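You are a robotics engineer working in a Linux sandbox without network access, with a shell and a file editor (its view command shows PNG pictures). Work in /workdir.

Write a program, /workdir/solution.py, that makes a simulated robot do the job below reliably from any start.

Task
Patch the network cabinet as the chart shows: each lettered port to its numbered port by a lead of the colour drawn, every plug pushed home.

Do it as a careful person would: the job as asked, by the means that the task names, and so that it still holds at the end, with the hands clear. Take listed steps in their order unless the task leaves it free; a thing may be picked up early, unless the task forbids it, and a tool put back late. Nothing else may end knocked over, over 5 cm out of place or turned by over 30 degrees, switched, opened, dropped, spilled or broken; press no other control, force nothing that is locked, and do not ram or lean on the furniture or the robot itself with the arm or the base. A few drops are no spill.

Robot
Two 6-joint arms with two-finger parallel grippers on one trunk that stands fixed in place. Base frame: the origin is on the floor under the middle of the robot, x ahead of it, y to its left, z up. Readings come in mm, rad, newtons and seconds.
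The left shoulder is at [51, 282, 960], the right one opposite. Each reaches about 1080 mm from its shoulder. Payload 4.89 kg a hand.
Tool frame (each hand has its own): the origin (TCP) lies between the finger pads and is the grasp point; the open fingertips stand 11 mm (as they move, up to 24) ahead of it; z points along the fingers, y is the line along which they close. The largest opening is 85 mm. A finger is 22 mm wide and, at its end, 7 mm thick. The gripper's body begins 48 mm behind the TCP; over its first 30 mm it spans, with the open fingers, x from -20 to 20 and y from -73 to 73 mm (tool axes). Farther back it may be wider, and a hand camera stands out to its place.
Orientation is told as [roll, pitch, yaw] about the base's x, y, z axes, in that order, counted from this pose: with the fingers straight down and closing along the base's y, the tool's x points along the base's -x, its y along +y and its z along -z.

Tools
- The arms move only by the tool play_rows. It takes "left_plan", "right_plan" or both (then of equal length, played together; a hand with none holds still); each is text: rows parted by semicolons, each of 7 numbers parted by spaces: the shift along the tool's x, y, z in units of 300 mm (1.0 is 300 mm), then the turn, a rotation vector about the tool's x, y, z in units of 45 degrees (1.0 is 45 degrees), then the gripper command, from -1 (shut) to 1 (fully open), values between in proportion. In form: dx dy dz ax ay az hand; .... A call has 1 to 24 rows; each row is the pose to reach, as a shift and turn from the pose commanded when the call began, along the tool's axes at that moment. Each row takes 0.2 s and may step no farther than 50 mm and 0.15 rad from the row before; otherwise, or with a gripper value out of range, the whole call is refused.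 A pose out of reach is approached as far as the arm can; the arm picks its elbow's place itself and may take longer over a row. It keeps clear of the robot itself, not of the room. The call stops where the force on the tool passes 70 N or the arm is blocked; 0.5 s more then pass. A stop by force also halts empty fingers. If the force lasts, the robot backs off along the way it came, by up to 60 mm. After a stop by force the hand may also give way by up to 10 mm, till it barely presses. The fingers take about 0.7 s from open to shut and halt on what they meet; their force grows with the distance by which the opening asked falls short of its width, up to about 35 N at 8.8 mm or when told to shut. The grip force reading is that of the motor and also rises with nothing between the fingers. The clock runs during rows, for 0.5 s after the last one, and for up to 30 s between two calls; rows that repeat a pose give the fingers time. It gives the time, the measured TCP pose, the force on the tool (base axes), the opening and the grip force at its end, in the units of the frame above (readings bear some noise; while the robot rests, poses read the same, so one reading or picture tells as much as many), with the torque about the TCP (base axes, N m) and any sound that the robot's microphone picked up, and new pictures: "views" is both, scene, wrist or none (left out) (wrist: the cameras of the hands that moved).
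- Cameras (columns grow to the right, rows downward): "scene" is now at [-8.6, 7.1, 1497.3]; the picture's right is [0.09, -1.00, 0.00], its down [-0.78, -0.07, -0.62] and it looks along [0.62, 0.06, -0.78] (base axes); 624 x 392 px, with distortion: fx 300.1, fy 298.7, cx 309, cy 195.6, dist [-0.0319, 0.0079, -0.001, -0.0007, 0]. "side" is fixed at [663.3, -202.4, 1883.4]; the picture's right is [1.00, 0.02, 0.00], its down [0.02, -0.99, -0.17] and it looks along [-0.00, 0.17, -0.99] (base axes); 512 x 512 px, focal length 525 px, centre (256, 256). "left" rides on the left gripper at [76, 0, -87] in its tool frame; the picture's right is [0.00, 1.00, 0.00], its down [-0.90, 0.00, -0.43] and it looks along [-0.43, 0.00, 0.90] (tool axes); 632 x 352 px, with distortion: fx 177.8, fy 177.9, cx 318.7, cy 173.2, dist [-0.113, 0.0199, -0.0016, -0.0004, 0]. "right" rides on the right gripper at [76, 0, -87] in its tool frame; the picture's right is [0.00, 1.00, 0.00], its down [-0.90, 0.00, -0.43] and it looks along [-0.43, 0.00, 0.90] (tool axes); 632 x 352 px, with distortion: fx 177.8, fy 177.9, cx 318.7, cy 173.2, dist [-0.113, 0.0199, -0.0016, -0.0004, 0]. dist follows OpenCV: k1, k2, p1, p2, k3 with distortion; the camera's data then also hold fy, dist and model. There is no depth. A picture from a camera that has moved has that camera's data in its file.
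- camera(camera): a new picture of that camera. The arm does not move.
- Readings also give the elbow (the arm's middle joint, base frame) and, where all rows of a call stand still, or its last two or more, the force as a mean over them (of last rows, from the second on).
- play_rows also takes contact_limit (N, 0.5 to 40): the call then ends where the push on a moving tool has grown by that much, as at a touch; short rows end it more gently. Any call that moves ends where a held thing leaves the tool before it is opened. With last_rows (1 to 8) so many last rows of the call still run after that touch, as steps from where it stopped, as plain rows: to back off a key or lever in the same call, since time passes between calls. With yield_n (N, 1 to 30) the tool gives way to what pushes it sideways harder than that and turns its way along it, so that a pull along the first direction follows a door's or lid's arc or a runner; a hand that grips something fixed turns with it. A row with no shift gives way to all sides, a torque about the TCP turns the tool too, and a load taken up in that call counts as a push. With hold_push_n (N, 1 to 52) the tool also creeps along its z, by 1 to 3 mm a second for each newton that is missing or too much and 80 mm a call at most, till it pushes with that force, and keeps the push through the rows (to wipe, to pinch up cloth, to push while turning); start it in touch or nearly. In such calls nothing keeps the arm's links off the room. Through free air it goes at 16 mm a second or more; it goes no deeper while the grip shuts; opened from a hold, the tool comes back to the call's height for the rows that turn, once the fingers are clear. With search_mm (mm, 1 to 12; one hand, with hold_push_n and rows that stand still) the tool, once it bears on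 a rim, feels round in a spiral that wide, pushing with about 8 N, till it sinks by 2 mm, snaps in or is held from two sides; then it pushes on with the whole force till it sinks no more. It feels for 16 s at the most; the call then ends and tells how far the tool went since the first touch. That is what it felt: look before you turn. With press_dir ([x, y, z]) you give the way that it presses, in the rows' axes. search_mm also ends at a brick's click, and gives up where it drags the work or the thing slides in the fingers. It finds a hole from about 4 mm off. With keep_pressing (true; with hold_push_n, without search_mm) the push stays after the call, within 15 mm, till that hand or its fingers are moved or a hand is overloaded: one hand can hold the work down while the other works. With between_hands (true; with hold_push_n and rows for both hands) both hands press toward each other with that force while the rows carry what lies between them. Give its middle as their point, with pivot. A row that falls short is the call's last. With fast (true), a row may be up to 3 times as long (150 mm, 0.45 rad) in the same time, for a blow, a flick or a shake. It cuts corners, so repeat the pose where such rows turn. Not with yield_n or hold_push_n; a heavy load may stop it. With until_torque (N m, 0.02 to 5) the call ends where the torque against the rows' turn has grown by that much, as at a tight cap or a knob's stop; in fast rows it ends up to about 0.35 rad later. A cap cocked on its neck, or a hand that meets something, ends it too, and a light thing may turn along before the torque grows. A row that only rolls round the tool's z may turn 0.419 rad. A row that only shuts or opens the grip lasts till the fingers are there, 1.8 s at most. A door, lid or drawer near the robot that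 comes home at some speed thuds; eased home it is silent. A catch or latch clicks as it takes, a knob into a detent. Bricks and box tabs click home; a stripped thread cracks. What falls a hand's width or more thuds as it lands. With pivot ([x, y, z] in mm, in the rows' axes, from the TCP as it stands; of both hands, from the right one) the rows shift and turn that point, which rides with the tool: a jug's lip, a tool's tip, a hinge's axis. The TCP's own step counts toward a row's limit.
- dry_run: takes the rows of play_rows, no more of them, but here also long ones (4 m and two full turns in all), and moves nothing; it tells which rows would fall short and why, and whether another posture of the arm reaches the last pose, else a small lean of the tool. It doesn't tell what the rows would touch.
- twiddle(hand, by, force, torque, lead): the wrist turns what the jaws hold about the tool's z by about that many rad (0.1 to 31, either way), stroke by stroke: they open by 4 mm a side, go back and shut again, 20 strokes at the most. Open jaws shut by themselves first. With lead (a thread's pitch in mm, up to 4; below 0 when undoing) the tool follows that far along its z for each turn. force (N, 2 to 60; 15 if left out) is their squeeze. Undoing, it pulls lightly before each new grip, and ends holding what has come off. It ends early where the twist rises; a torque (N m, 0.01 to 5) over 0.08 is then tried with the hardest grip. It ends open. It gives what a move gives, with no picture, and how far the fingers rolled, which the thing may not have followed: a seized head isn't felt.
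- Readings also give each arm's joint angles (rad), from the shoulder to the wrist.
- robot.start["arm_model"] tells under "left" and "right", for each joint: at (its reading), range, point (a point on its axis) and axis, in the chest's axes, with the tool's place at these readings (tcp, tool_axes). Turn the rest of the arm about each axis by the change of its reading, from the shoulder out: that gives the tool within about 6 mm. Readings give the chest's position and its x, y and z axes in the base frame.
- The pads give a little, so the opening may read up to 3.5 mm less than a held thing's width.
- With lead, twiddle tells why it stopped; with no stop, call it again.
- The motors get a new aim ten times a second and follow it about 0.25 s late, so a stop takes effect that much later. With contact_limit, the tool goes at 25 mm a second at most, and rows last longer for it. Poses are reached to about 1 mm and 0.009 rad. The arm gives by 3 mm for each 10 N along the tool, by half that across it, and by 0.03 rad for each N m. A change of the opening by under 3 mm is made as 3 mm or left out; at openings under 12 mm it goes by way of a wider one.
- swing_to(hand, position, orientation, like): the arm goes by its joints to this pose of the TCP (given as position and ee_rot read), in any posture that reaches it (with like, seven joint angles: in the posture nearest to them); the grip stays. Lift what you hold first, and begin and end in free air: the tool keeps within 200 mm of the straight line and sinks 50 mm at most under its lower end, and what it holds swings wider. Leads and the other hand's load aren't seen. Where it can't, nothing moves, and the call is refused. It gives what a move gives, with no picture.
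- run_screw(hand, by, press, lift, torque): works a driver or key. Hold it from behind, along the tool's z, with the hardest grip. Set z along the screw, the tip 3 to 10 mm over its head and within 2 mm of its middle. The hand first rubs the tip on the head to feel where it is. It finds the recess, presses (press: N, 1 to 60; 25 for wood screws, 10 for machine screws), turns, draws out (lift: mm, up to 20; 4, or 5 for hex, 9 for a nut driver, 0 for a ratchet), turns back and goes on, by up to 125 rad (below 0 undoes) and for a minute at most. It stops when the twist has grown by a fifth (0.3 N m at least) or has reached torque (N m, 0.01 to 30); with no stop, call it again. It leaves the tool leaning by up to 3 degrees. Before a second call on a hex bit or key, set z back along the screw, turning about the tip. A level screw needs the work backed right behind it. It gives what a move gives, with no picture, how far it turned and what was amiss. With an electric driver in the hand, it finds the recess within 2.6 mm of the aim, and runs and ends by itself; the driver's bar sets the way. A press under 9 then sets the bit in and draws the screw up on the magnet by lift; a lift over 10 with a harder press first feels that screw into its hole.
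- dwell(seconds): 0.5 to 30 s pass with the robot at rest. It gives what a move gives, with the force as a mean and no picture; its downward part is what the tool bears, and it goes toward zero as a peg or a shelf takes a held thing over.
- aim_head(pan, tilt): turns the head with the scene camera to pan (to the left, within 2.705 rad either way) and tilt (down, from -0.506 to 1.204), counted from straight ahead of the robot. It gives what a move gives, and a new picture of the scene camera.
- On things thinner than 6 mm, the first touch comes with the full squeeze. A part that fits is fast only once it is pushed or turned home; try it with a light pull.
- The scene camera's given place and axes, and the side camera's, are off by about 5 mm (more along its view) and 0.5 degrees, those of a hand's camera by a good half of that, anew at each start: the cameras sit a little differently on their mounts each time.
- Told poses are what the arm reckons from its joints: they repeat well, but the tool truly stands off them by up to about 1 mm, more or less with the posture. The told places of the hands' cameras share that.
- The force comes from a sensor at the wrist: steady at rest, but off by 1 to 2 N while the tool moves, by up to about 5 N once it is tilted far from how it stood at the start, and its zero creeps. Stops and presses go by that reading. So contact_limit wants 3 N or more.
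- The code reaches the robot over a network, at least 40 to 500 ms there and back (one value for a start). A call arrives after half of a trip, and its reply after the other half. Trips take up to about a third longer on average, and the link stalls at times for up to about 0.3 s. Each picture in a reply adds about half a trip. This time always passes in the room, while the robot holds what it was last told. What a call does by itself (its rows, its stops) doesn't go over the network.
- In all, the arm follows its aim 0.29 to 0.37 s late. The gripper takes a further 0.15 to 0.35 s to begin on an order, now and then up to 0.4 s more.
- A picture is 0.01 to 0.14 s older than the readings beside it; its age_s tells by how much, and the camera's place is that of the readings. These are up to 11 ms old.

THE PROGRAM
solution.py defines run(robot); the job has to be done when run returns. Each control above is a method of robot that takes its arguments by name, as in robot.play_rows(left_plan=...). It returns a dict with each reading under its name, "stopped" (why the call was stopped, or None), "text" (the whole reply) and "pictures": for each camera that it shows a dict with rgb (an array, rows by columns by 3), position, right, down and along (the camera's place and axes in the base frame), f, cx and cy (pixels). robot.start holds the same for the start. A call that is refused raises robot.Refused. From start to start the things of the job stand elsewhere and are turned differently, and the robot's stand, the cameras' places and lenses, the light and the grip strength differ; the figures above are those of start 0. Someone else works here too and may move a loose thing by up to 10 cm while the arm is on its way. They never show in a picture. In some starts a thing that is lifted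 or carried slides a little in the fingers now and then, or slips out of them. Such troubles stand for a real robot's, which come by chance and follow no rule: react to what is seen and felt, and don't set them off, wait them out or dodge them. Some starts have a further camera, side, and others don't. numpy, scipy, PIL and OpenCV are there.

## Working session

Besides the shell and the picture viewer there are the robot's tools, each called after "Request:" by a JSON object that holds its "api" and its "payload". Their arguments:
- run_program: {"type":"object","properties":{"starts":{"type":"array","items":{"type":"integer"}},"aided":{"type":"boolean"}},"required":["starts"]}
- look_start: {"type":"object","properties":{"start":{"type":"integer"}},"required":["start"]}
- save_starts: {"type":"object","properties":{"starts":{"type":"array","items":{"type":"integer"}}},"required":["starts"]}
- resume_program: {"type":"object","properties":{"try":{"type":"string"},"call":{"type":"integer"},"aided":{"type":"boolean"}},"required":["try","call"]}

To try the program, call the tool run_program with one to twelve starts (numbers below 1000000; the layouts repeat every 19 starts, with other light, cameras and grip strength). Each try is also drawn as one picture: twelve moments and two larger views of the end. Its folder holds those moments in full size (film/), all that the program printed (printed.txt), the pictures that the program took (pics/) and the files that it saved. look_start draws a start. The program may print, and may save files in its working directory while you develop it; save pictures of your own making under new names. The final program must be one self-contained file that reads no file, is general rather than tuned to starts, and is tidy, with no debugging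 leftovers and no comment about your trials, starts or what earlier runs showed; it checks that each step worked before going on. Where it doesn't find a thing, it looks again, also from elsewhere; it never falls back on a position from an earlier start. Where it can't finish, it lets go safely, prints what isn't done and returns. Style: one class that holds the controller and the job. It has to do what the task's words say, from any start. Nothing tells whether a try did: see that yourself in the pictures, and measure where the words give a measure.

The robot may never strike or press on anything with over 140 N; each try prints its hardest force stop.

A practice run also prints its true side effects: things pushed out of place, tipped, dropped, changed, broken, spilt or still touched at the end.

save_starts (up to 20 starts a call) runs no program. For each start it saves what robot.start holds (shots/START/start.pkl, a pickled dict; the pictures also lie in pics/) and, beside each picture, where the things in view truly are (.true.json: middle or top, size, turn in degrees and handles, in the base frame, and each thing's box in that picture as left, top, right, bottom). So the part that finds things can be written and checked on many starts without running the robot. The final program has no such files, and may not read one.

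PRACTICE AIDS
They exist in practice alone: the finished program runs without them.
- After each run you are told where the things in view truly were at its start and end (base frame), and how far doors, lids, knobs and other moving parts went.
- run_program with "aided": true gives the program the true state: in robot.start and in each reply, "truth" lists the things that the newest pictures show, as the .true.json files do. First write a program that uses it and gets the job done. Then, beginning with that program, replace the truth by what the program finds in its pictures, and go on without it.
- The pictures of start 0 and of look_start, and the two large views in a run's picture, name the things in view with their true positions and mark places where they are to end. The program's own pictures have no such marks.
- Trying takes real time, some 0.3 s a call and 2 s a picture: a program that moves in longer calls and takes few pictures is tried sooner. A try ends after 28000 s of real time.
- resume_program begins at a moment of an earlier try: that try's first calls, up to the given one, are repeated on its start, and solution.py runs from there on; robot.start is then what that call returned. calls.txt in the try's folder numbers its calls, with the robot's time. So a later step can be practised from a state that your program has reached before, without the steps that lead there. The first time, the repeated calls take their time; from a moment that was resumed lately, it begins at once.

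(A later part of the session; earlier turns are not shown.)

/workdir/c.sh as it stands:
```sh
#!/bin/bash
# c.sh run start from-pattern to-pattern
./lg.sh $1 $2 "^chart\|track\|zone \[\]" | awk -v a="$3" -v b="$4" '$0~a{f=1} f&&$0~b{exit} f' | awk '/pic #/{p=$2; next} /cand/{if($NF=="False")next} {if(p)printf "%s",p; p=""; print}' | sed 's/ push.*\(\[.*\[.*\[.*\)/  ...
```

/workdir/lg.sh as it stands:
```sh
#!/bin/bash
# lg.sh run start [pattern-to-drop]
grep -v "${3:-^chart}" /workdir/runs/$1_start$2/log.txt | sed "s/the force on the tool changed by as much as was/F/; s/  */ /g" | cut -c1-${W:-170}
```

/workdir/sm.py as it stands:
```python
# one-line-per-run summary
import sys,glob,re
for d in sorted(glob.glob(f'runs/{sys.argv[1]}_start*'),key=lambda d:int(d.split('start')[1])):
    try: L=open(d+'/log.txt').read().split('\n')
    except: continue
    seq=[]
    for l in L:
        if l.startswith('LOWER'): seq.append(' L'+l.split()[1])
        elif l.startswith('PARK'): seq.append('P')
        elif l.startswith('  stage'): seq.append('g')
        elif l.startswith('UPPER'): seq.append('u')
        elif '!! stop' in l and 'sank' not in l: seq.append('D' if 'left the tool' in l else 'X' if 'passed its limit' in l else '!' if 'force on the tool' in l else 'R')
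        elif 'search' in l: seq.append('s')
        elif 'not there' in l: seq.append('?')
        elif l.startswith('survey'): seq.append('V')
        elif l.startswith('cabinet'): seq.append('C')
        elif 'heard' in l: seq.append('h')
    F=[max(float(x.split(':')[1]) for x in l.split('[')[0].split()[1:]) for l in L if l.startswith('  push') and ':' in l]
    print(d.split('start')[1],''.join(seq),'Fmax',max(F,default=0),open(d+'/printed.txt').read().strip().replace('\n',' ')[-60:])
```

Request:
{"api": "run_program", "payload": {"starts": [95,96,104,107,112,108,100,101,111,102,97,114]}}

```text
start 95: the program ran to its end; ended at 1537 s after 590 calls; force stops 0; side effects: none; picture: runs/020_start95/film.png
truly, at the start (base frame, mm): blue patch lead middle [450.0, 0.0, 746.0]; blue plug middle [546.0, -24.0, 748.0], turned -97.0 degrees; blue plug middle [552.0, 20.0, 748.0], turned -97.0 degrees; yellow patch lead middle [1001.0, -170.0, 745.0]; yellow plug middle [901.0, -179.0, 748.0], turned 83.0 degrees; yellow plug middle [906.0, -135.0, 748.0], turned 83.0 degrees; blue patch lead middle [433.0, -63.0, 745.0]; blue plug middle [528.0, -100.0, 748.0], turned -98.0 degrees; blue plug middle [534.0, -56.0, 748.0], turned -98.0 degrees; green patch lead middle [942.0, -58.0, 745.0]; green plug middle [842.0, -78.0, 748.0], turned 89.0 degrees; green plug middle [843.0, -34.0, 748.0], turned 89.0 degrees; red patch lead middle [366.0, 14.0, 745.0]; red plug middle [463.0, -11.0, 748.0], turned -92.0 degrees; red plug middle [465.0, 33.0, 748.0], turned -92.0 degrees; yellow patch lead middle [844.0, -40.0, 746.0]
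truly, at the end (base frame, mm): blue patch lead middle [608.0, -7.0, 782.0]; blue plug middle [642.0, 43.0, 777.0], turned 0.0 degrees; blue plug middle [582.0, 108.0, 832.0], turned -2.0 degrees; yellow patch lead middle [559.0, 4.0, 792.0]; yellow plug middle [612.0, 107.0, 832.0], turned -1.0 degrees; yellow plug middle [582.0, 43.0, 777.0], turned 1.0 degrees; blue patch lead middle [595.0, -1.0, 791.0]; blue plug middle [612.0, 42.0, 777.0], turned 2.0 degrees; blue plug middle [643.0, 107.0, 832.0], turned 1.0 degrees; green patch lead middle [712.0, -3.0, 793.0]; green plug middle [761.0, 106.0, 832.0], turned -3.0 degrees; green plug middle [732.0, 42.0, 777.0], turned 1.0 degrees; red patch lead middle [752.0, -11.0, 811.0]; red plug middle [762.0, 41.0, 777.0], turned 2.0 degrees; red plug middle [791.0, 106.0, 832.0], turned -3.0 degrees; yellow patch lead middle [784.0, -7.0, 795.0]
16 1536.7

start 96: the program ran to its end; ended at 2198 s after 798 calls; force stops 0; side effects: none; picture: runs/020_start96/film.png
truly, at the start (base frame, mm): blue patch lead middle [394.0, -149.0, 745.0]; blue plug middle [493.0, -128.0, 748.0], turned -65.0 degrees; blue plug middle [474.0, -88.0, 748.0], turned -65.0 degrees; yellow patch lead middle [854.0, -40.0, 751.0]; yellow plug middle [766.0, -86.0, 748.0], turned 105.0 degrees; yellow plug middle [755.0, -44.0, 748.0], turned 105.0 degrees; blue patch lead middle [447.0, -73.0, 752.0]; blue plug middle [542.0, -47.0, 748.0], turned -64.0 degrees; blue plug middle [522.0, -8.0, 748.0], turned -64.0 degrees; green patch lead middle [942.0, -60.0, 745.0]; green plug middle [841.0, -60.0, 748.0], turned 77.0 degrees; green plug middle [850.0, -17.0, 748.0], turned 77.0 degrees; red patch lead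 middle [344.0, -1.0, 745.0]; red plug middle [441.0, -29.0, 748.0], turned -93.0 degrees; red plug middle [444.0, 15.0, 748.0], turned -93.0 degrees; yellow patch lead middle [970.0, 54.0, 745.0]
truly, at the end (base frame, mm): blue patch lead middle [599.0, -13.0, 777.0]; blue plug middle [623.0, 30.0, 777.0], turned 7.0 degrees; blue plug middle [554.0, 86.0, 832.0], turned 6.0 degrees; yellow patch lead middle [754.0, 6.0, 777.0]; yellow plug middle [704.0, 106.0, 832.0], turned 9.0 degrees; yellow plug middle [772.0, 48.0, 777.0], turned 10.0 degrees; blue patch lead middle [591.0, -24.0, 791.0]; blue plug middle [594.0, 25.0, 777.0], turned 10.0 degrees; blue plug middle [615.0, 93.0, 832.0], turned 9.0 degrees; green patch lead middle [702.0, -6.0, 792.0]; green plug middle [733.0, 109.0, 832.0], turned 5.0 degrees; green plug middle [713.0, 41.0, 777.0], turned 10.0 degrees; red patch lead middle [737.0, -7.0, 807.0]; red plug middle [742.0, 44.0, 777.0], turned 9.0 degrees; red plug middle [762.0, 113.0, 832.0], turned 5.0 degrees; yellow patch lead middle [547.0, -21.0, 792.0]
16 2198.3

start 104: the program ran to its end; ended at 1577 s after 659 calls; force stops 0; side effects: none; picture: runs/020_start104/film.png
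truly, at the start (base frame, mm): blue patch lead middle [468.0, -98.0, 745.0]; blue plug middle [560.0, -80.0, 748.0], turned -78.0 degrees; blue plug middle [551.0, -37.0, 748.0], turned -78.0 degrees; yellow patch lead middle [953.0, 3.0, 746.0]; yellow plug middle [866.0, -61.0, 748.0], turned 116.0 degrees; yellow plug middle [861.0, -13.0, 748.0], turned 119.0 degrees; blue patch lead middle [385.0, -41.0, 745.0]; blue plug middle [485.0, -53.0, 748.0], turned -84.0 degrees; blue plug middle [481.0, -9.0, 748.0], turned -84.0 degrees; green patch lead middle [980.0, 70.0, 745.0]; green plug middle [895.0, 27.0, 748.0], turned 98.0 degrees; green plug middle [874.0, 64.0, 748.0], turned 105.0 degrees; red patch lead middle [308.0, 16.0, 745.0]; red plug middle [408.0, 30.0, 748.0], turned -69.0 degrees; red plug middle [392.0, 72.0, 748.0], turned -69.0 degrees; yellow patch lead middle [965.0, 131.0, 745.0]
truly, at the end (base frame, mm): blue patch lead middle [654.0, 27.0, 771.0]; blue plug middle [608.0, 103.0, 832.0], turned 12.0 degrees; blue plug middle [594.0, 32.0, 777.0], turned 12.0 degrees; yellow patch lead middle [555.0, -17.0, 787.0]; yellow plug middle [579.0, 95.0, 832.0], turned 11.0 degrees; yellow plug middle [566.0, 25.0, 777.0], turned 16.0 degrees; blue patch lead middle [624.0, -10.0, 813.0]; blue plug middle [551.0, 89.0, 832.0], turned 15.0 degrees; blue plug middle [623.0, 39.0, 777.0], turned 12.0 degrees; green patch lead middle [709.0, 10.0, 796.0]; green plug middle [638.0, 109.0, 832.0], turned -164.0 degrees; green plug middle [682.0, 54.0, 777.0], turned -167.0 degrees; red patch lead middle [682.0, 4.0, 777.0]; red plug middle [666.0, 117.0, 832.0], turned 12.0 degrees; red plug middle [652.0, 47.0, 777.0], turned 12.0 degrees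; yellow patch lead middle [777.0, 31.0, 788.0]
16 1577.1

start 107: the program ran to its end; ended at 1594 s after 620 calls; force stops 0; side effects: none; picture: runs/020_start107/film.png
truly, at the start (base frame, mm): blue patch lead middle [433.0, -24.0, 745.0]; blue plug middle [505.0, -95.0, 748.0], turned -122.0 degrees; blue plug middle [529.0, -58.0, 748.0], turned -122.0 degrees; yellow patch lead middle [787.0, -283.0, 745.0]; yellow plug middle [708.0, -222.0, 748.0], turned 42.0 degrees; yellow plug middle [741.0, -192.0, 748.0], turned 42.0 degrees; blue patch lead middle [526.0, 72.0, 751.0]; blue plug middle [565.0, -19.0, 748.0], turned -145.0 degrees; blue plug middle [602.0, 6.0, 748.0], turned -145.0 degrees; green patch lead middle [897.0, -326.0, 745.0]; green plug middle [817.0, -264.0, 748.0], turned 40.0 degrees; green plug middle [851.0, -236.0, 748.0], turned 40.0 degrees; red patch lead middle [417.0, 150.0, 745.0]; red plug middle [490.0, 80.0, 748.0], turned -121.0 degrees; red plug middle [513.0, 118.0, 748.0], turned -121.0 degrees; yellow patch lead middle [973.0, -253.0, 747.0]
truly, at the end (base frame, mm): blue patch lead middle [640.0, -59.0, 802.0]; blue plug middle [674.0, 63.0, 832.0], turned -35.0 degrees; blue plug middle [681.0, -24.0, 777.0], turned -40.0 degrees; yellow patch lead middle [591.0, -18.0, 810.0]; yellow plug middle [696.0, 45.0, 832.0], turned -40.0 degrees; yellow plug middle [634.0, 12.0, 777.0], turned -36.0 degrees; blue patch lead middle [655.0, -73.0, 794.0]; blue plug middle [721.0, 26.0, 832.0], turned -36.0 degrees; blue plug middle [658.0, -6.0, 777.0], turned -37.0 degrees; green patch lead middle [711.0, -109.0, 793.0]; green plug middle [728.0, -62.0, 777.0], turned -40.0 degrees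; green plug middle [745.0, 7.0, 832.0], turned -35.0 degrees; red patch lead middle [702.0, -107.0, 788.0]; red plug middle [768.0, -10.0, 832.0], turned -39.0 degrees; red plug middle [705.0, -43.0, 777.0], turned -39.0 degrees; yellow patch lead middle [742.0, -143.0, 812.0]
16 1594.1

start 112: the program ran to its end; ended at 1588 s after 614 calls; force stops 0; side effects: none; picture: runs/020_start112/film.png
truly, at the start (base frame, mm): blue patch lead middle [346.0, -143.0, 745.0]; blue plug middle [437.0, -186.0, 748.0], turned -102.0 degrees; blue plug middle [447.0, -143.0, 748.0], turned -102.0 degrees; yellow patch lead middle [922.0, -206.0, 745.0]; yellow plug middle [821.0, -208.0, 748.0], turned 78.0 degrees; yellow plug middle [830.0, -165.0, 748.0], turned 78.0 degrees; blue patch lead middle [265.0, -42.0, 745.0]; blue plug middle [356.0, -87.0, 748.0], turned -103.0 degrees; blue plug middle [366.0, -44.0, 748.0], turned -103.0 degrees; green patch lead middle [943.0, -120.0, 745.0]; green plug middle [843.0, -133.0, 748.0], turned 85.0 degrees; green plug middle [847.0, -89.0, 748.0], turned 85.0 degrees; red patch lead middle [358.0, 1.0, 745.0]; red plug middle [432.0, -70.0, 748.0], turned -114.0 degrees; red plug middle [450.0, -30.0, 748.0], turned -114.0 degrees; yellow patch lead middle [978.0, -36.0, 745.0]
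truly, at the end (base frame, mm): blue patch lead middle [597.0, -143.0, 794.0]; blue plug middle [603.0, -23.0, 832.0], turned -5.0 degrees; blue plug middle [566.0, -83.0, 777.0], turned -5.0 degrees; yellow patch lead middle [546.0, -130.0, 776.0]; yellow plug middle [535.0, -80.0, 777.0], turned -9.0 degrees; yellow plug middle [572.0, -18.0, 832.0], turned -9.0 degrees; blue patch lead middle [537.0, -132.0, 804.0]; blue plug middle [543.0, -15.0, 832.0], turned -6.0 degrees; blue plug middle [594.0, -86.0, 777.0], turned -9.0 degrees; green patch lead middle [654.0, -146.0, 792.0]; green plug middle [654.0, -94.0, 777.0], turned -9.0 degrees; green plug middle [633.0, -26.0, 832.0], turned -5.0 degrees; red patch lead middle [655.0, -145.0, 790.0]; red plug middle [662.0, -29.0, 832.0], turned -8.0 degrees; red plug middle [625.0, -90.0, 777.0], turned -6.0 degrees; yellow patch lead middle [739.0, -148.0, 802.0]
16 1588.1

start 108: the program ran to its end; ended at 1595 s after 622 calls; force stops 0; side effects: none; picture: runs/020_start108/film.png
truly, at the start (base frame, mm): blue patch lead middle [460.0, -164.0, 745.0]; blue plug middle [557.0, -132.0, 748.0], turned -59.0 degrees; blue plug middle [534.0, -94.0, 748.0], turned -59.0 degrees; yellow patch lead middle [866.0, -68.0, 746.0]; yellow plug middle [788.0, -112.0, 748.0], turned 126.0 degrees; yellow plug middle [762.0, -77.0, 748.0], turned 126.0 degrees; blue patch lead middle [359.0, -142.0, 745.0]; blue plug middle [459.0, -159.0, 748.0], turned -87.0 degrees; blue plug middle [457.0, -115.0, 748.0], turned -87.0 degrees; green patch lead middle [958.0, -67.0, 745.0]; green plug middle [858.0, -79.0, 748.0], turned 84.0 degrees; green plug middle [862.0, -35.0, 748.0], turned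 84.0 degrees; red patch lead middle [347.0, -7.0, 745.0]; red plug middle [447.0, -22.0, 748.0], turned -86.0 degrees; red plug middle [444.0, 22.0, 748.0], turned -86.0 degrees; yellow patch lead middle [974.0, 64.0, 745.0]
truly, at the end (base frame, mm): blue patch lead middle [606.0, -99.0, 776.0]; blue plug middle [607.0, 16.0, 832.0], turned 3.0 degrees; blue plug middle [582.0, -51.0, 777.0], turned 3.0 degrees; yellow patch lead middle [520.0, -84.0, 812.0]; yellow plug middle [577.0, 13.0, 832.0], turned 2.0 degrees; yellow plug middle [553.0, -54.0, 777.0], turned 6.0 degrees; blue patch lead middle [608.0, -97.0, 817.0]; blue plug middle [548.0, 11.0, 832.0], turned 6.0 degrees; blue plug middle [613.0, -49.0, 777.0], turned 5.0 degrees; green patch lead middle [683.0, -95.0, 794.0]; green plug middle [672.0, -44.0, 777.0], turned 3.0 degrees; green plug middle [638.0, 18.0, 832.0], turned 7.0 degrees; red patch lead middle [688.0, -93.0, 788.0]; red plug middle [667.0, 21.0, 832.0], turned 3.0 degrees; red plug middle [643.0, -46.0, 777.0], turned 6.0 degrees; yellow patch lead middle [744.0, -93.0, 795.0]
16 1595.2

start 100: the program ran to its end; ended at 1513 s after 597 calls; force stops 0; side effects: none; picture: runs/020_start100/film.png
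truly, at the start (base frame, mm): blue patch lead middle [424.0, -8.0, 745.0]; blue plug middle [485.0, -89.0, 748.0], turned -130.0 degrees; blue plug middle [514.0, -55.0, 748.0], turned -130.0 degrees; yellow patch lead middle [843.0, -316.0, 745.0]; yellow plug middle [746.0, -286.0, 748.0], turned 61.0 degrees; yellow plug middle [768.0, -248.0, 748.0], turned 61.0 degrees; blue patch lead middle [407.0, 165.0, 746.0]; blue plug middle [407.0, 67.0, 748.0], turned -162.0 degrees; blue plug middle [472.0, 78.0, 748.0], turned -152.0 degrees; green patch lead middle [920.0, -257.0, 745.0]; green plug middle [822.0, -230.0, 748.0], turned 62.0 degrees; green plug middle [843.0, -191.0, 748.0], turned 62.0 degrees; red patch lead middle [442.0, 177.0, 746.0]; red plug middle [518.0, 103.0, 748.0], turned -125.0 degrees; red plug middle [530.0, 143.0, 748.0], turned -127.0 degrees; yellow patch lead middle [939.0, -193.0, 745.0]
truly, at the end (base frame, mm): blue patch lead middle [572.0, -71.0, 791.0]; blue plug middle [643.0, 24.0, 832.0], turned -40.0 degrees; blue plug middle [577.0, -4.0, 777.0], turned -40.0 degrees; yellow patch lead middle [512.0, -15.0, 810.0]; yellow plug middle [620.0, 45.0, 832.0], turned -44.0 degrees; yellow plug middle [555.0, 16.0, 777.0], turned -40.0 degrees; blue patch lead middle [558.0, -56.0, 800.0]; blue plug middle [598.0, 63.0, 832.0], turned -40.0 degrees; blue plug middle [599.0, -24.0, 777.0], turned -44.0 degrees; green patch lead middle [610.0, -108.0, 814.0]; green plug middle [643.0, -64.0, 777.0], turned -44.0 degrees; green plug middle [666.0, 4.0, 832.0], turned -40.0 degrees; red patch lead middle [619.0, -102.0, 812.0]; red plug middle [687.0, -16.0, 832.0], turned 137.0 degrees; red plug middle [621.0, -44.0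, 777.0], turned 137.0 degrees; yellow patch lead middle [643.0, -138.0, 802.0]
16 1512.7

start 101: the program ran to its end; ended at 1669 s after 684 calls; force stops 0; side effects: none; picture: runs/020_start101/film.png
truly, at the start (base frame, mm): blue patch lead middle [395.0, -98.0, 745.0]; blue plug middle [477.0, -158.0, 748.0], turned -113.0 degrees; blue plug middle [495.0, -118.0, 748.0], turned -113.0 degrees; yellow patch lead middle [896.0, -202.0, 746.0]; yellow plug middle [796.0, -221.0, 748.0], turned 88.0 degrees; yellow plug middle [799.0, -177.0, 748.0], turned 88.0 degrees; blue patch lead middle [289.0, -58.0, 745.0]; blue plug middle [384.0, -94.0, 748.0], turned -97.0 degrees; blue plug middle [391.0, -51.0, 748.0], turned -98.0 degrees; green patch lead middle [974.0, -177.0, 745.0]; green plug middle [879.0, -144.0, 748.0], turned 56.0 degrees; green plug middle [901.0, -106.0, 748.0], turned 58.0 degrees; red patch lead middle [323.0, 8.0, 745.0]; red plug middle [419.0, -22.0, 748.0], turned -95.0 degrees; red plug middle [423.0, 22.0, 748.0], turned -95.0 degrees; yellow patch lead middle [938.0, -60.0, 745.0]
truly, at the end (base frame, mm): blue patch lead middle [583.0, -128.0, 776.0]; blue plug middle [588.0, -14.0, 832.0], turned 1.0 degrees; blue plug middle [561.0, -80.0, 777.0], turned 1.0 degrees; yellow patch lead middle [523.0, -135.0, 809.0]; yellow plug middle [558.0, -16.0, 832.0], turned 1.0 degrees; yellow plug middle [532.0, -82.0, 777.0], turned 4.0 degrees; blue patch lead middle [562.0, -134.0, 816.0]; blue plug middle [529.0, -17.0, 832.0], turned 3.0 degrees; blue plug middle [592.0, -79.0, 777.0], turned 4.0 degrees; green patch lead middle [663.0, -129.0, 798.0]; green plug middle [619.0, -13.0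, 832.0], turned -175.0 degrees; green plug middle [651.0, -76.0, 777.0], turned -179.0 degrees; red patch lead middle [662.0, -129.0, 794.0]; red plug middle [648.0, -12.0, 832.0], turned 1.0 degrees; red plug middle [622.0, -77.0, 777.0], turned 2.0 degrees; yellow patch lead middle [712.0, -128.0, 814.0]
16 1668.6

start 111: the program ran to its end; ended at 1793 s after 703 calls; force stops 0; side effects: none; picture: runs/020_start111/film.png
truly, at the start (base frame, mm): blue patch lead middle [320.0, -117.0, 745.0]; blue plug middle [419.0, -142.0, 748.0], turned -91.0 degrees; blue plug middle [419.0, -98.0, 748.0], turned -91.0 degrees; yellow patch lead middle [996.0, -188.0, 745.0]; yellow plug middle [895.0, -188.0, 748.0], turned 78.0 degrees; yellow plug middle [905.0, -145.0, 748.0], turned 77.0 degrees; blue patch lead middle [440.0, -72.0, 745.0]; blue plug middle [543.0, -90.0, 748.0], turned -72.0 degrees; blue plug middle [530.0, -48.0, 748.0], turned -72.0 degrees; green patch lead middle [873.0, -119.0, 745.0]; green plug middle [768.0, -121.0, 748.0], turned 58.0 degrees; green plug middle [792.0, -83.0, 748.0], turned 58.0 degrees; red patch lead middle [327.0, 80.0, 746.0]; red plug middle [404.0, 23.0, 748.0], turned -112.0 degrees; red plug middle [428.0, 54.0, 748.0], turned -111.0 degrees; yellow patch lead middle [976.0, -20.0, 745.0]
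truly, at the end (base frame, mm): blue patch lead middle [586.0, -42.0, 805.0]; blue plug middle [546.0, 75.0, 832.0], turned -11.0 degrees; blue plug middle [588.0, -3.0, 777.0], turned -16.0 degrees; yellow patch lead middle [717.0, -80.0, 791.0]; yellow plug middle [734.0, -36.0, 777.0], turned -14.0 degrees; yellow plug middle [691.0, 41.0, 833.0], turned -15.0 degrees; blue patch lead middle [567.0, -57.0, 789.0]; blue plug middle [604.0, 60.0, 832.0], turned -11.0 degrees; blue plug middle [560.0, 4.0, 777.0], turned -12.0 degrees; green patch lead middle [681.0, -21.0, 812.0]; green plug middle [646.0, -16.0, 777.0], turned -14.0 degrees; green plug middle [633.0, 54.0, 832.0], turned -11.0 degrees; red patch lead middle [639.0, -64.0, 779.0]; red plug middle [661.0, 48.0, 832.0], turned -15.0 degrees; red plug middle [617.0, -9.0, 777.0], turned -15.0 degrees; yellow patch lead middle [500.0, -26.0, 801.0]
16 1793.2

start 102: the program ran to its end; ended at 1389 s after 574 calls; force stops 0; side effects: none; picture: runs/020_start102/film.png
truly, at the start (base frame, mm): blue patch lead middle [416.0, -12.0, 745.0]; blue plug middle [487.0, -85.0, 748.0], turned -123.0 degrees; blue plug middle [511.0, -48.0, 748.0], turned -123.0 degrees; yellow patch lead middle [828.0, -336.0, 745.0]; yellow plug middle [742.0, -284.0, 748.0], turned 46.0 degrees; yellow plug middle [772.0, -252.0, 748.0], turned 46.0 degrees; blue patch lead middle [435.0, 115.0, 745.0]; blue plug middle [466.0, 18.0, 748.0], turned -149.0 degrees; blue plug middle [504.0, 40.0, 748.0], turned -150.0 degrees; green patch lead middle [893.0, -302.0, 745.0]; green plug middle [817.0, -236.0, 748.0], turned 37.0 degrees; green plug middle [852.0, -210.0, 748.0], turned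 37.0 degrees; red patch lead middle [474.0, 223.0, 745.0]; red plug middle [491.0, 124.0, 748.0], turned -157.0 degrees; red plug middle [532.0, 141.0, 748.0], turned -158.0 degrees; yellow patch lead middle [852.0, -164.0, 748.0]
truly, at the end (base frame, mm): blue patch lead middle [628.0, -44.0, 783.0]; blue plug middle [700.0, 51.0, 832.0], turned -36.0 degrees; blue plug middle [638.0, 16.0, 777.0], turned -38.0 degrees; yellow patch lead middle [748.0, -126.0, 795.0]; yellow plug middle [784.0, -90.0, 777.0], turned -37.0 degrees; yellow plug middle [774.0, -2.0, 832.0], turned -35.0 degrees; blue patch lead middle [632.0, -38.0, 789.0]; blue plug middle [652.0, 85.0, 832.0], turned -33.0 degrees; blue plug middle [662.0, -2.0, 777.0], turned -38.0 degrees; green patch lead middle [695.0, -84.0, 793.0]; green plug middle [711.0, -36.0, 777.0], turned -38.0 degrees; green plug middle [725.0, 33.0, 832.0], turned -33.0 degrees; red patch lead middle [686.0, -83.0, 789.0]; red plug middle [749.0, 16.0, 832.0], turned -37.0 degrees; red plug middle [686.0, -20.0, 777.0], turned -37.0 degrees; yellow patch lead middle [612.0, -26.0, 780.0]
16 1388.9

start 97: the program ran to its end; ended at 1290 s after 585 calls; force stops 0; side effects: none; picture: runs/020_start97/film.png
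truly, at the start (base frame, mm): blue patch lead middle [451.0, -136.0, 745.0]; blue plug middle [546.0, -150.0, 748.0], turned -96.0 degrees; blue plug middle [551.0, -106.0, 748.0], turned -97.0 degrees; yellow patch lead middle [998.0, -187.0, 744.0]; yellow plug middle [906.0, -147.0, 748.0], turned 54.0 degrees; yellow plug middle [932.0, -112.0, 748.0], turned 54.0 degrees; blue patch lead middle [334.0, -121.0, 745.0]; blue plug middle [434.0, -104.0, 748.0], turned -68.0 degrees; blue plug middle [417.0, -63.0, 748.0], turned -68.0 degrees; green patch lead middle [887.0, -79.0, 745.0]; green plug middle [784.0, -99.0, 748.0], turned 71.0 degrees; green plug middle [799.0, -58.0, 748.0], turned 70.0 degrees; red patch lead middle [325.0, -2.0, 745.0]; red plug middle [425.0, -19.0, 748.0], turned -87.0 degrees; red plug middle [423.0, 25.0, 748.0], turned -87.0 degrees; yellow patch lead middle [955.0, 18.0, 745.0]
truly, at the end (base frame, mm): blue patch lead middle [586.0, -20.0, 770.0]; blue plug middle [583.0, 68.0, 832.0], turned -6.0 degrees; blue plug middle [548.0, 6.0, 777.0], turned -6.0 degrees; yellow patch lead middle [712.0, -59.0, 796.0]; yellow plug middle [728.0, -7.0, 777.0], turned -5.0 degrees; yellow plug middle [673.0, 63.0, 831.0], turned -5.0 degrees; blue patch lead middle [564.0, -44.0, 815.0]; blue plug middle [524.0, 73.0, 832.0], turned -3.0 degrees; blue plug middle [578.0, 4.0, 777.0], turned -5.0 degrees; green patch lead middle [672.0, -10.0, 809.0]; green plug middle [638.0, 0.0, 777.0], turned -5.0 degrees; green plug middle [614.0, 66.0, 832.0], turned -2.0 degrees; red patch lead middle [636.0, -57.0, 797.0]; red plug middle [642.0, 64.0, 832.0], turned -6.0 degrees; red plug middle [608.0, 2.0, 777.0], turned -6.0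 degrees; yellow patch lead middle [498.0, -38.0, 806.0]
16 1289.8

start 114: the program ran to its end; ended at 1688 s after 651 calls; force stops 0; side effects: none; picture: runs/020_start114/film.png
truly, at the start (base frame, mm): blue patch lead middle [450.0, 0.0, 746.0]; blue plug middle [546.0, -24.0, 748.0], turned -97.0 degrees; blue plug middle [552.0, 20.0, 748.0], turned -97.0 degrees; yellow patch lead middle [1001.0, -170.0, 745.0]; yellow plug middle [901.0, -179.0, 748.0], turned 83.0 degrees; yellow plug middle [906.0, -135.0, 748.0], turned 83.0 degrees; blue patch lead middle [433.0, -63.0, 745.0]; blue plug middle [528.0, -100.0, 748.0], turned -98.0 degrees; blue plug middle [534.0, -56.0, 748.0], turned -98.0 degrees; green patch lead middle [942.0, -58.0, 745.0]; green plug middle [842.0, -78.0, 748.0], turned 89.0 degrees; green plug middle [843.0, -34.0, 748.0], turned 89.0 degrees; red patch lead middle [366.0, 14.0, 745.0]; red plug middle [463.0, -11.0, 748.0], turned -92.0 degrees; red plug middle [465.0, 33.0, 748.0], turned -92.0 degrees; yellow patch lead middle [844.0, -40.0, 746.0]
truly, at the end (base frame, mm): blue patch lead middle [612.0, -6.0, 780.0]; blue plug middle [642.0, 43.0, 777.0], turned 1.0 degrees; blue plug middle [581.0, 107.0, 832.0], turned -3.0 degrees; yellow patch lead middle [558.0, 5.0, 791.0]; yellow plug middle [612.0, 108.0, 832.0], turned -1.0 degrees; yellow plug middle [582.0, 43.0, 777.0], turned 0.0 degrees; blue patch lead middle [595.0, 0.0, 787.0]; blue plug middle [612.0, 43.0, 777.0], turned 1.0 degrees; blue plug middle [643.0, 106.0, 832.0], turned 1.0 degrees; green patch lead middle [712.0, 0.0, 790.0]; green plug middle [761.0, 107.0, 832.0], turned -3.0 degrees; green plug middle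 [732.0, 42.0, 777.0], turned 2.0 degrees; red patch lead middle [745.0, -4.0, 791.0]; red plug middle [762.0, 42.0, 777.0], turned 2.0 degrees; red plug middle [791.0, 106.0, 832.0], turned -3.0 degrees; yellow patch lead middle [784.0, -6.0, 793.0]
16 1688.2
```

```bash
cd /workdir; python3 sm.py 020; grep -h "^check" runs/020_*/log.txt | cut -c1-150; ls runs/020_start95 runs/020_start95/film
```

```text
95 CV L7u L6u L5Ru L4u L3PggD L3uu L2u L1u L0u Fmax 18.0 16 1536.7
96 CV L7g L7u L6u L5uu L4uuu L3Pg L3! L3 L3! L3g L3g L3u L2u L1u L0g L0u Fmax 26.0 16 2198.3
97 CV L1u! L2!u! L3u L4u L5u L0u L6g! L6u L7u Fmax 22.0 16 1289.8
100 CV L1u L2u L3g L3u L4u L5u L0u L6g L6u L7u Fmax 23.0 16 1512.7
101 CV L1! L1! L1g L1u L2u L0u L3u L4u L5? L5g L5u L6Pgg L6u L7u Fmax 20.0 16 1668.6
102 CV L0u L1u L2u L3u L4u L5uuuu L6u L7u Fmax 19.0 16 1388.9
104 CV L1u L2u L3u L0hu L4g L4u L5uu L6Pgg! L6u L7u Fmax 24.0 16 1577.1
107 CV L1g L1u L2u L0u L3u L4u L5u L6Pgg L6u L7u Fmax 25.0 16 1594.1
108 CV L1u L2u L0u L3u L4u L5u L6Rg! L6u L7g! L7u Fmax 22.0 16 1595.2
111 CV L1u L2u L3u L4u L5gD L5g L5g L5!g!! L5!g! L5u L0su! L6g! L6u L7u Fmax 23.0 16 1793.2
112 CV L0u L1!u L2u L3!u L4u L5g L5u L6g L6u L7uhDu Fmax 23.0 16 1588.1
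114 CV L7u L6!g L6u L5u L4u L3Pgg! L3u L2! L2g L2su L1u L0u Fmax 21.0 16 1688.2
check [4, 4, 4, 4, 4, 4, 2, 3, 3, 4, 4, 4, 4, 4, 4, 2] [[], [], [], []]
check [2, 4, 4, 4, 3, 4, 2, 3, 3, 4, 4, 4, 4, 4, 4, 3] [[], [], [], []]
check [4, 3, 4, 4, 4, 4, 4, 4, 3, 4, 4, 4, 4, 4, 4, 1] [[], [], [], []]
check [4, 4, 4, 3, 3, 4, 4, 4, 3, 4, 4, 4, 4, 4, 4, 3] [[], [], [], []]
check [4, 4, 4, 3, 4, 3, 4, 4, 3, 4, 4, 4, 4, 4, 4, 3] [[], [], [], []]
check [4, 4, 4, 4, 2, 4, 3, 4, 3, 4, 4, 4, 4, 3, 4, 3] [[], [], [], []]
check [4, 4, 4, 2, 2, 4, 1, 4, 3, 4, 4, 4, 4, 4, 4, 3] [[], [], [], []]
check [3, 4, 4, 4, 3, 3, 4, 3, 3, 4, 4, 4, 4, 3, 4, 3] [[], [], [], []]
check [2, 4, 3, 3, 4, 4, 4, 4, 3, 4, 4, 4, 4, 3, 3, 2] [[], [], [], []]
check [1, 4, 3, 4, 4, 3, 4, 3, 3, 4, 4, 4, 4, 3, 4, 3] [[], [], [], []]
check [3, 4, 4, 3, 4, 3, 4, 4, 3, 4, 4, 4, 4, 3, 3, 3] [[], [], [], []]
check [4, 4, 4, 4, 1, 3, 3, 4, 3, 4, 4, 4, 4, 3, 3, 2] [[], [], [], []]
runs/020_start95:
cab.pkl
calls.txt
film
film.png
log.txt
pics
printed.txt
solution.py

runs/020_start95/film:
00_0s.png
01_34s.png
02_88s.png
03_168s.png
04_250s.png
05_356s.png
06_515s.png
07_726s.png
08_952s.png
09_1176s.png
10_1383s.png
11_1537s.png
```

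View /workdir/runs/020_start96/film.png

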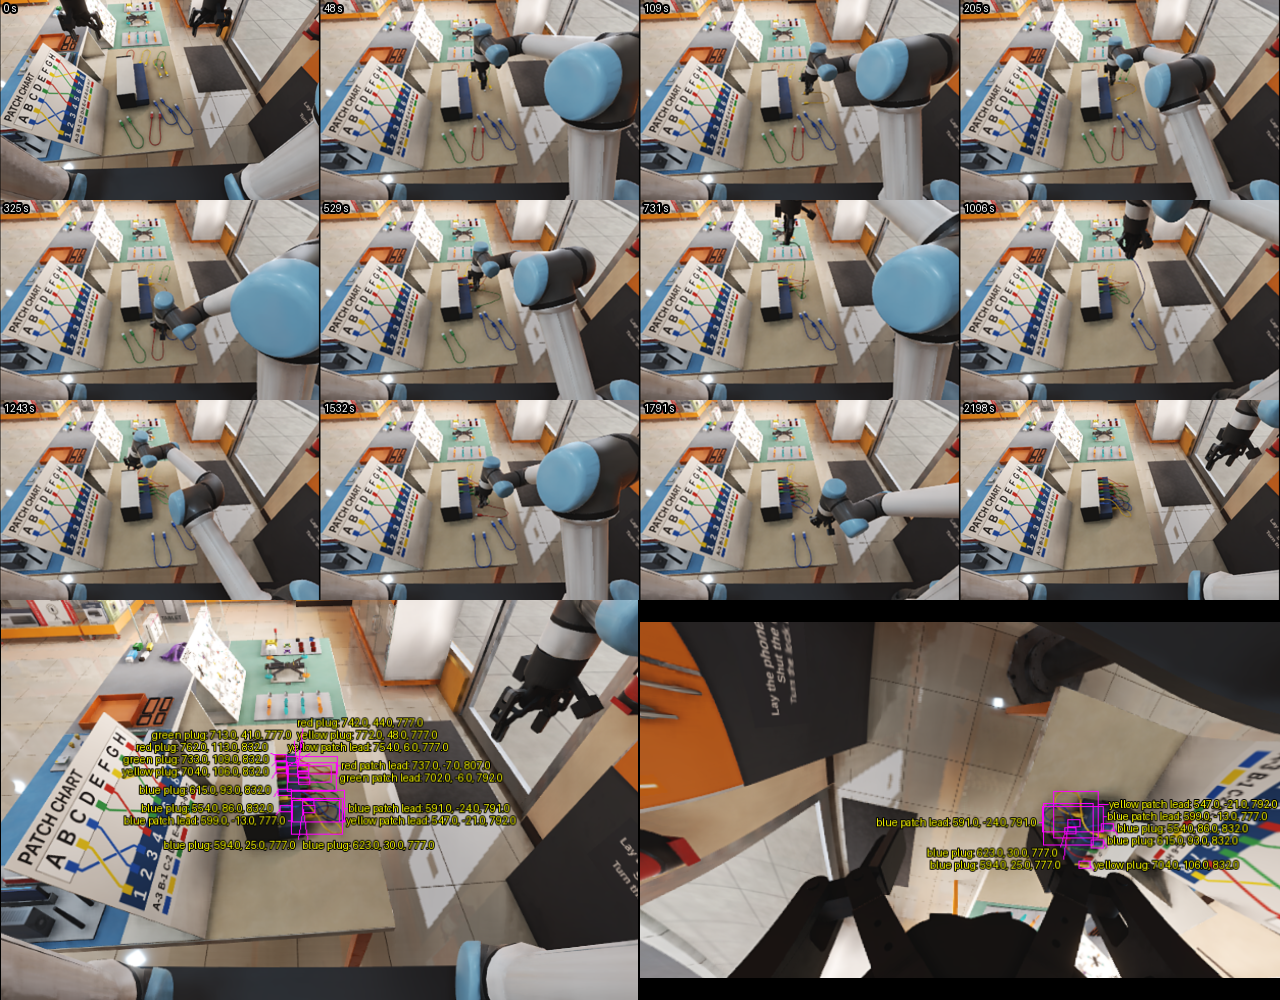

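```bash
cd /workdir && ./c.sh 020 96 "UPPER 14" "UPPER 12" | cut -c1-620; echo ======; ./c.sh 020 102 "UPPER 14" "LOWER 6" | cut -c1-500; echo =====; ./c.sh 020 112 "UPPER 13" "check" | cut -c1-600
```

```text
UPPER 14 551.7;#42 mates [([-38, 69], 0.39, 0.88, -2.5, 5)];#44 fit [-37.9 69.9 6.1] [-0.03 0.4 ] roll -0.01; grip 13.9 along -4 skew 0 [-4 0 20.7] 0.14 True short -0.1 crowd 0.04;#45 inhand [-1.59 -0.61] tilt 0.459 0.64;
UPPER 14 617.2;#46 mates [([-94, 89], 0.74, 0.87, -1.9, 5)];#48 fit [-93.2 89.2 6.2] [0.03 0.77] roll -0.02; grip 13.9 along -4 skew 0 [-4.2 0 20.9] 0.15 True short 0.1 crowd 0;#49 inhand [-1.09 -0.82] tilt 0.296 0.66; push [13.2 -0.3 0.3] [-12 2 -1] [0.05 0.02] True;
LOWER 4 green 1 681.6;#52 cand [159 251] 0.88 side -1 (True, 0, 0) True; cand [120 231] 0.72 side 1 (True, 0, 0) True;#54 fit [120.5 231 5 ] [-0.01 -1.15] roll 0.01; grip 13.9 along -4 skew 0 [-4.5 0 20.8] 0.15 True short -0.1 crowd 0;#55 inhand [-0.78 0.71] tilt 0.015 0.45; landed -50 113 0.39 1 0.03; push [14.2 -0.7 -0.3] [-10 1 -1] [0 0] True;
UPPER 11 780;#56 mates [([-48, 97], 0.57, 0.88, -2.8, 5)];#58 fit [-47.9 97.5 6 ] [-0.03 0.51] roll -0.02; grip 13.9 along -4 skew 0 [-3.6 0 20.7] 0.15 True short -0.1 crowd 0;#59 inhand [-1.29 -0.69] tilt 0.398 0.6;
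UPPER 11 841;#60 mates [([-94, 95], 0.74, 0.81, -2.6, 7)];#62 fit [-93.6 94.1 6.7] [0.02 0.72] roll -0.01; grip 13.9 along -4 skew 0 [-3.7 0 20.9] 0.15 True short -0.2 crowd 0;#63 inhand [-0.94 -0.36] tilt 0.334 0.62;
UPPER 11 902.5;#64 mates [([-45, 89], 0.39, 0.93, -2.8, 5)];#66 fit [-45.6 88.9 5.7] [-0 0.38] roll -0; grip 13.9 along -4 skew 0 [-4.4 0 21 ] 0.15 True short -0.1 crowd 0;#67 inhand [-0.33 -0.29] tilt 0.048 0.75; push [12.8 -0.5 0.5] [-11 1 0] [0.02 -0.01] True;
LOWER 3 red 1 960.2;#69 zone [(2, -76, 137), (2, -47, 143)];#70 crossed 30 -2; crossed 45 -2; cand [-77 137] 0.97 side 1 (True, 0, 0.04) True; cand [-48 143] 0.98 side -1 (True, 0.05, 0.08) True;
PARK blue [-20 270 0] 971;#72 fit [-76.5 137.4 6.3] [0.02 -1.25] roll 0.02; grip 13.9 along -4 skew 0 [-4.1 0 20.4] 0.15 True short -0.4 crowd 0.01; stage 1 [-20 270] -1.6;#73 mate 63 -86; mate 2 32;#76 cand [78 -216] 1 side -1 (False, 1.91, 0) True; cand [121 -221] 1 side 1 (False, 1.98, 0.02) True;#78 fit [121 -222.3 7 ] [-0.01 1.41] roll -0.02; grip 0 along -64 skew 1 [-66.2 0 21.9] -0.39 False short 2.1 crowd 0;
LOWER 3 red 1 1096.1;#81 cand [79 -218] 1 side -1 (False, 2.09, 0) True; cand [119 -234] 1 side 1 (False, 1.76, 0.06) True;#83 fit [120.1 -234.1 5.4] [-0.03 1.4 ] roll -0.02; !! stop F at [94 -263 35]; grip 46.8 along -46 skew 1 [-47.5 -0 32.9] -0.37 False short 12.2 crowd 0.03;
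LOWER 3 red 1 1154.3;#86 cand [77 -218] 1 side -1 (False, 2.06, 0) True; cand [122 -232] 1 side 1 (False, 1.76, 0.06) True;#88 fit [122.8 -231.7 5.3] [-0.02 1.38] roll -0.04; grip 0 along -64 skew 1 [-66.2 0 22.7] -0.42 False short 1.3 crowd 0.02;
LOWER 3 red 1 1215.5;#91 cand [76 -227] 0.99 side -1 (False, 2.39, 0) True; cand [126 -247] 0.99 side 1 (False, 2.1, 0.05) True;#93 fit [125.1 -246.7 6.8] [-0.04 1.23] roll -0.02; !! stop F at [93 -273 30]; grip 0 along -46 skew 1 [-45.1 0 29.5] -0.32 False short 5.8 crowd 0.02;
LOWER 3 red 1 1275.2;#96 cand [68 -216] 1 side -1 (False, 2.07, 0.21) True; cand [94 -213] 1 side 1 (False, 2.5, 0.01) True;#98 fit [95 -212.7 7.9] [-0.05 1.6 ] roll 0.03; grip 2.8 along -64 skew 0.75 [-63.8 -0 18.1] -0.46 False short -0.2 crowd 0; stage 1 [85 240] -1.6;
#99LOWER 3 red 1 1380;#102 cand [25 242] 0.97 side 1 (True, 0, 0.33) True; cand [78 209] 0.97 side -1 (True, 0, 0.01) True;#104 fit [25.3 242.4 7 ] [-0.06 -1.61] roll -0.06; grip 13.9 along 19 skew 0 [18.8 0 17.6] 0.15 False short 0.2 crowd 0; stage 1 [85 210] -1.6;#105 mate 14 46;
LOWER 3 red 1 1463;#108 cand [52 209] 0.95 side 1 (True, 0, 0) True; cand [129 193] 0.99 side -1 (True, 0, 0.04) True;#110 fit [52.3 210 5.5] [-0 -1.53] roll 0.03; grip 13.9 along -4 skew 0 [-3.8 0 21.2] 0.16 True short 0.3 crowd 0;#111 inhand [0.29 0.75] tilt -0.016 0.37; landed -28 118 0.05 1 0; push [13.4 -0.8 -0.2] [-9 1 1] [0 0] True;
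======

UPPER 14 864.4;#67 mates [([-50, -160], -0.43, 0.96, -6.2, 7)];#69 fit [-48.9 -160 6.2] [0.01 -0.48] roll -0.01; grip 14.1 along -4 skew 0 [-4 0 20.9] 0.15 True short -0 crowd 0;#70 inhand [-1.46 -0.4 ] tilt 0.435 0.57;
UPPER 14 922.8;#71 mates [([-67, -200], -0.78, 0.99, -2.9, 4)];#73 fit [-67.4 -198.8 6.3] [0.03 -0.7 ] roll 0.02; grip 14.1 along -4 skew 0 [-3.9 0 20.8] 0.15 True short -0.3 crowd 0;#74 inhand [-0.91 -0.33] tilt 0.68 0.57;
UPPER 14 981.5;#75 mates [([-48, -147], -0.26, 0.97, -5, 6)];#77 fit [-46.4 -148.5 6.9] [0.01 -0.32] roll -0.01; grip 14.1 along -4 skew 0 [-3.7 0 20.8] 0.15 True short -0.4 crowd 0;#78 inhand [-1.18 -1.04] tilt 0.377 0.56;
UPPER 14 1038.9;#79 mates [([-67, -200], -0.78, 0.98, -3.8, 5)];#81 fit [-67.4 -199.4 6 ] [0.02 -0.68] roll 0; grip 14.1 along -4 skew 0 [-4 0 21.3] 0.15 True short 0.3 crowd 0;#82 inhand [-0.94 -1.22] tilt 0.248 0.68; push [12.3 -0.4 0.1] [-11 0 0] [0.03 -0 ] True;
=====

UPPER 13 1476.3;#100 mates [([-46, -221], -0.41, 0.84, -4.7, 8)];#102 fit [-45.9 -220 7.2] [-0 -0.44] roll 0.02; grip 14 along -4 skew 0 [-3.6 0 21.7] 0.15 True short 0.6 crowd 0; heard thud; !! stop the held thing left the tool; the commanded pose at [-52 -217 121];
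UPPER 13 1513.7;#103 mates [([-28, -225], -0.41, 0.81, -5.9, 15)];#105 fit [-28.5 -224.2 6.7] [-0 -0.46] roll -0; grip 14 along -4 skew 0 [-4.5 0 21.6] 0.15 True short 0.6 crowd 0;#106 inhand [0.59 0.3 ] tilt 0.026 0.45; push [12.2 -0.4 -0.3] [-12 -1 2] [0.02 -0 ] True;
```

```bash
cd /workdir && ./c.sh 020 111 "LOWER 5" "UPPER" | cut -c1-620; echo ======; ./c.sh 020 95 "LOWER 3" "LOWER 2" | cut -c1-620; echo =====; ./c.sh 020 101 "LOWER 1" "UPPER" | cut -c1-420; grep -c hooked runs/020_*/log.txt | grep -v ":0"; grep crossed runs/020_*/log.txt
```

```text
LOWER 5 green -1 675.1;#56 cand [105 250] 0.95 side -1 (True, 0, 0) True; cand [93 202] 0.96 side 1 (True, 0.13, 0) True;#58 fit [105.1 249.2 8.1] [-0.03 -0.12] roll 0.08; grip 12 along -4 skew 0 [-4.5 0 21.2] 0.15 True short 0.1 crowd 0; stage -1 [-95 270] 0; !! stop the held thing left the tool; the commanded pose at [98 250 119];
LOWER 5 green -1 717.5;#61 cand [112 257] 0.97 side -1 (True, 0, 0) True; cand [97 202] 0.95 side 1 (True, 0.08, 0) True;#63 fit [114 255.3 7.5] [-0.05 -0.14] roll 0.09; grip 12 along -4 skew 0 [-3.5 0 21.4] 0.15 True short 0.6 crowd 0; stage -1 [-95 270] 0;#64 tip 2 0;
LOWER 5 green -1 808.5;#67 cand [-149 119] 0.84 side 1 (True, 0, 0) True;#69 fit [-147.4 117.4 6.6] [0 -1.02] roll 0.01; grip 14 along -4 skew 0 [-3.9 0 21.4] 0.15 True short 0.3 crowd 0; stage 1 [-65 -180] 0;#70 mate 14 47;
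LOWER 5 green -1 888.3;#73 cand [-63 -207] 0.99 side 1 (True, 0, 0) True; cand [-54 -137] 0.99 side -1 (True, 0, 0.01) True;#75 fit [-56.2 -136.9 9.8] [-0 0.55] roll -0.89; grip 14.7 along -4 skew 0 [-3.6 0 23.6] 0.15 True short 0.6 crowd 0;#76 inhand [-0.25 -0.09] tilt 0.023 0.44; landed -64 84 -0.29 1 0; !! stop F at [-60 -107 66]; stage -1 [-65 -165] 0; !! stop F at [-60 -104 126]; snag; !! stop F at [-60 -177 31];
LOWER 5 green -1 987.8;#79 crossed 30 -3; crossed -32 -3; cand [-52 -175] 1 side 1 (True, 0, 0.03) True; cand [-59 -144] 0.98 side -1 (True, 0, 0) True;#81 fit [-58.5 -144.4 5.7] [0.01 0.21] roll 0; !! stop F at [-66 -147 31]; grip 14 along -4 skew 0 [-3.9 0 26.4] 0.15 True short 5.3 crowd 0; stage -1 [-65 -165] 0;#82 mate -25 -71; !! stop F at [-73 -138 32];
LOWER 5 green -1 1063.8;#85 cand [-90 -235] 0.98 side 1 (True, 0, 0) True; cand [-63 -141] 0.96 side -1 (True, 0, 0.02) True;#87 fit [-63 -138.5 7.2] [0.15 0.13] roll 0.03; grip 14 along -4 skew 0 [-3.7 0 19.3] 0.15 True short -0.1 crowd 0;#88 inhand [0.59 0.32] tilt 0.072 0.39; landed -82 145 -0.47 1 0.01; push [13.1 -0 -0.6] [-14 -2 -1] [-0.01 0.01] True;
======

LOWER 3 red 1 677.3;#51 zone [(2, -109, 153)];#52 cand [-110 153] 1 side -1 (True, 0, 0.02) True; cand [-154 157] 0.96 side 1 (True, 0, 0.02) True;
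PARK blue [100 210 0] 687.6;#54 fit [-110 152.1 5.3] [-0.01 -1.69] roll 0.03; grip 14.1 along -4 skew 0 [-4.1 0 21.2] 0.15 True short 0.3 crowd 0; stage -1 [100 210] -1.6;#55 mate 3 -37;#58 cand [21 -224] 1 side -1 (False, 1.16, 0) True; cand [61 -208] 0.99 side 1 (False, 2.05, 0) True;#60 fit [61.2 -207.5 5.5] [-0.03 1.95] roll -0; grip 14.7 along -4 skew -0.25 [-4.6 0 25.9] -0.25 False short 0 crowd 0; stage 1 [-95 120] 0;#61 mate 8 53; !! stop the held thing left the tool; the commanded pose at [-97 92 66];
LOWER 3 red 1 840.3;#64 cand [-95 87] 0.9 side 1 (True, 0, 0.09) True; cand [-86 171] 0.96 side -1 (True, 0, 0.14) True;#66 fit [-95.4 87.6 7.9] [0.18 -0.06] roll -0.01; grip 14.1 along -4 skew 0 [-4.1 0 19 ] 0.14 True short -0.7 crowd 0;#67 inhand [0.73 0.19] tilt -0.011 0.15; landed -41 116 0.19 1 0; push [11.6 0.2 -0.2] [-10 -1 -0] [0 0] True;
UPPER 12 933.7;#68 mates [([-40, 130], 0.36, 1, -6.8, 7), ([-41, -92], 2.8, 0.35, -99, 65)];#70 fit [-39.8 130.7 5.8] [-0.01 0.39] roll -0.01; grip 14.1 along 6 skew 0 [5.5 0 19.4] 0.15 False short 0.1 crowd 0;
UPPER 12 982.6;#71 mates [([-91, 146], 0.71, 0.99, -12.4, 14), ([-43, -92], 2.8, 0.37, -99, 67)];#73 fit [-91.5 148 6 ] [0.03 0.76] roll -0.03; grip 14.1 along -4 skew 0 [-4.5 0 20.6] 0.15 True short -0.3 crowd 0;#74 inhand [0.34 -0.09] tilt -0.051 0.28; push [11.8 0.3 0.8] [-9 -1 -1] [0.05 -0.01] True;
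=====

LOWER 1 blue -1 48.6;#13 crossed 43 -3; cand [-80 165] 1 side 1 (True, 0, 0.01) True; cand [-41 147] 1 side -1 (True, 0.3, 0.07) True;#15 fit [-41 146.3 6.7] [0 -2.05] roll -0.03; !! stop F at [-39 157 36]; grip 21.2 along -4 skew 0 [-3.7 0 32.1] 0.23 True short 8.7 crowd 0;
LOWER 1 blue -1 90.4;#18 crossed 44 -2; cand [-79 167] 0.99 side 1 (True, 0, 0.01) True; cand [-40 146] 1 side -1 (True, 0.33, 0.04) True;#20 fit [-41 146.1 6.2] [-0 -2.05] roll -0.04; !! stop F at [-36 161 35]; grip 21.2 along -14 skew 0 [-13.6 0 30.6] 0.08 False short 8.6 crowd 0;
LOWER 1 blue -1 129.2;#23 crossed 44 -3; cand [-80 166] 0.99 side 1 (True, 0, 0.01) True; cand [-41 146] 1 side -1 (True, 0.33, 0.05) True;#25 fit [-80.4 166 6.5] [-0 -2.05] roll -0.03; grip 14 along -4 skew 0 [-4.1 0 21.3] 0.15 True short 0.1 crowd 0; stage 1 [-35 105] 0;#26 mate 3 38;
LOWER 1 blue -1 210.9;#29 cand [-33 143] 0.98 side -1 (True, 0, 0.01) True; cand [-35 77] 0.95 side 1 (True, 0, 0.01) True;#31 fit [-32.9 144.3 6.4] [0 0.08] roll 0; grip 14 along -4 skew 0 [-3.8 0 20.7] 0.15 True short -0.2 crowd 0;#32 inhand [0.67 0.54] tilt -0.003 0.22; landed -54 109 -0.24 1 0.02; push [12.9 -0.9 0 ] [-10 -0 -1] [0.02 0.01] True;
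runs/020_start100/log.txt:  crossed -43 -2
runs/020_start100/log.txt:  crossed -24 -3
runs/020_start100/log.txt:  crossed 23 -3
runs/020_start100/log.txt:  crossed 89 -4
runs/020_start100/log.txt:  crossed -87 -4
runs/020_start101/log.txt:  crossed 43 -3
runs/020_start101/log.txt:  crossed 44 -2
runs/020_start101/log.txt:  crossed 44 -3
runs/020_start104/log.txt:  crossed 34 -9
runs/020_start107/log.txt:  crossed 89 -4
runs/020_start107/log.txt:  crossed -88 -4
runs/020_start108/log.txt:  crossed -45 -3
runs/020_start111/log.txt:  crossed 30 -3
runs/020_start111/log.txt:  crossed -32 -3
runs/020_start114/log.txt:  crossed -110 -7
runs/020_start114/log.txt:  crossed -124 -7
runs/020_start96/log.txt:  crossed 30 -2
runs/020_start96/log.txt:  crossed 45 -2
runs/020_start97/log.txt:  crossed 43 -3
```

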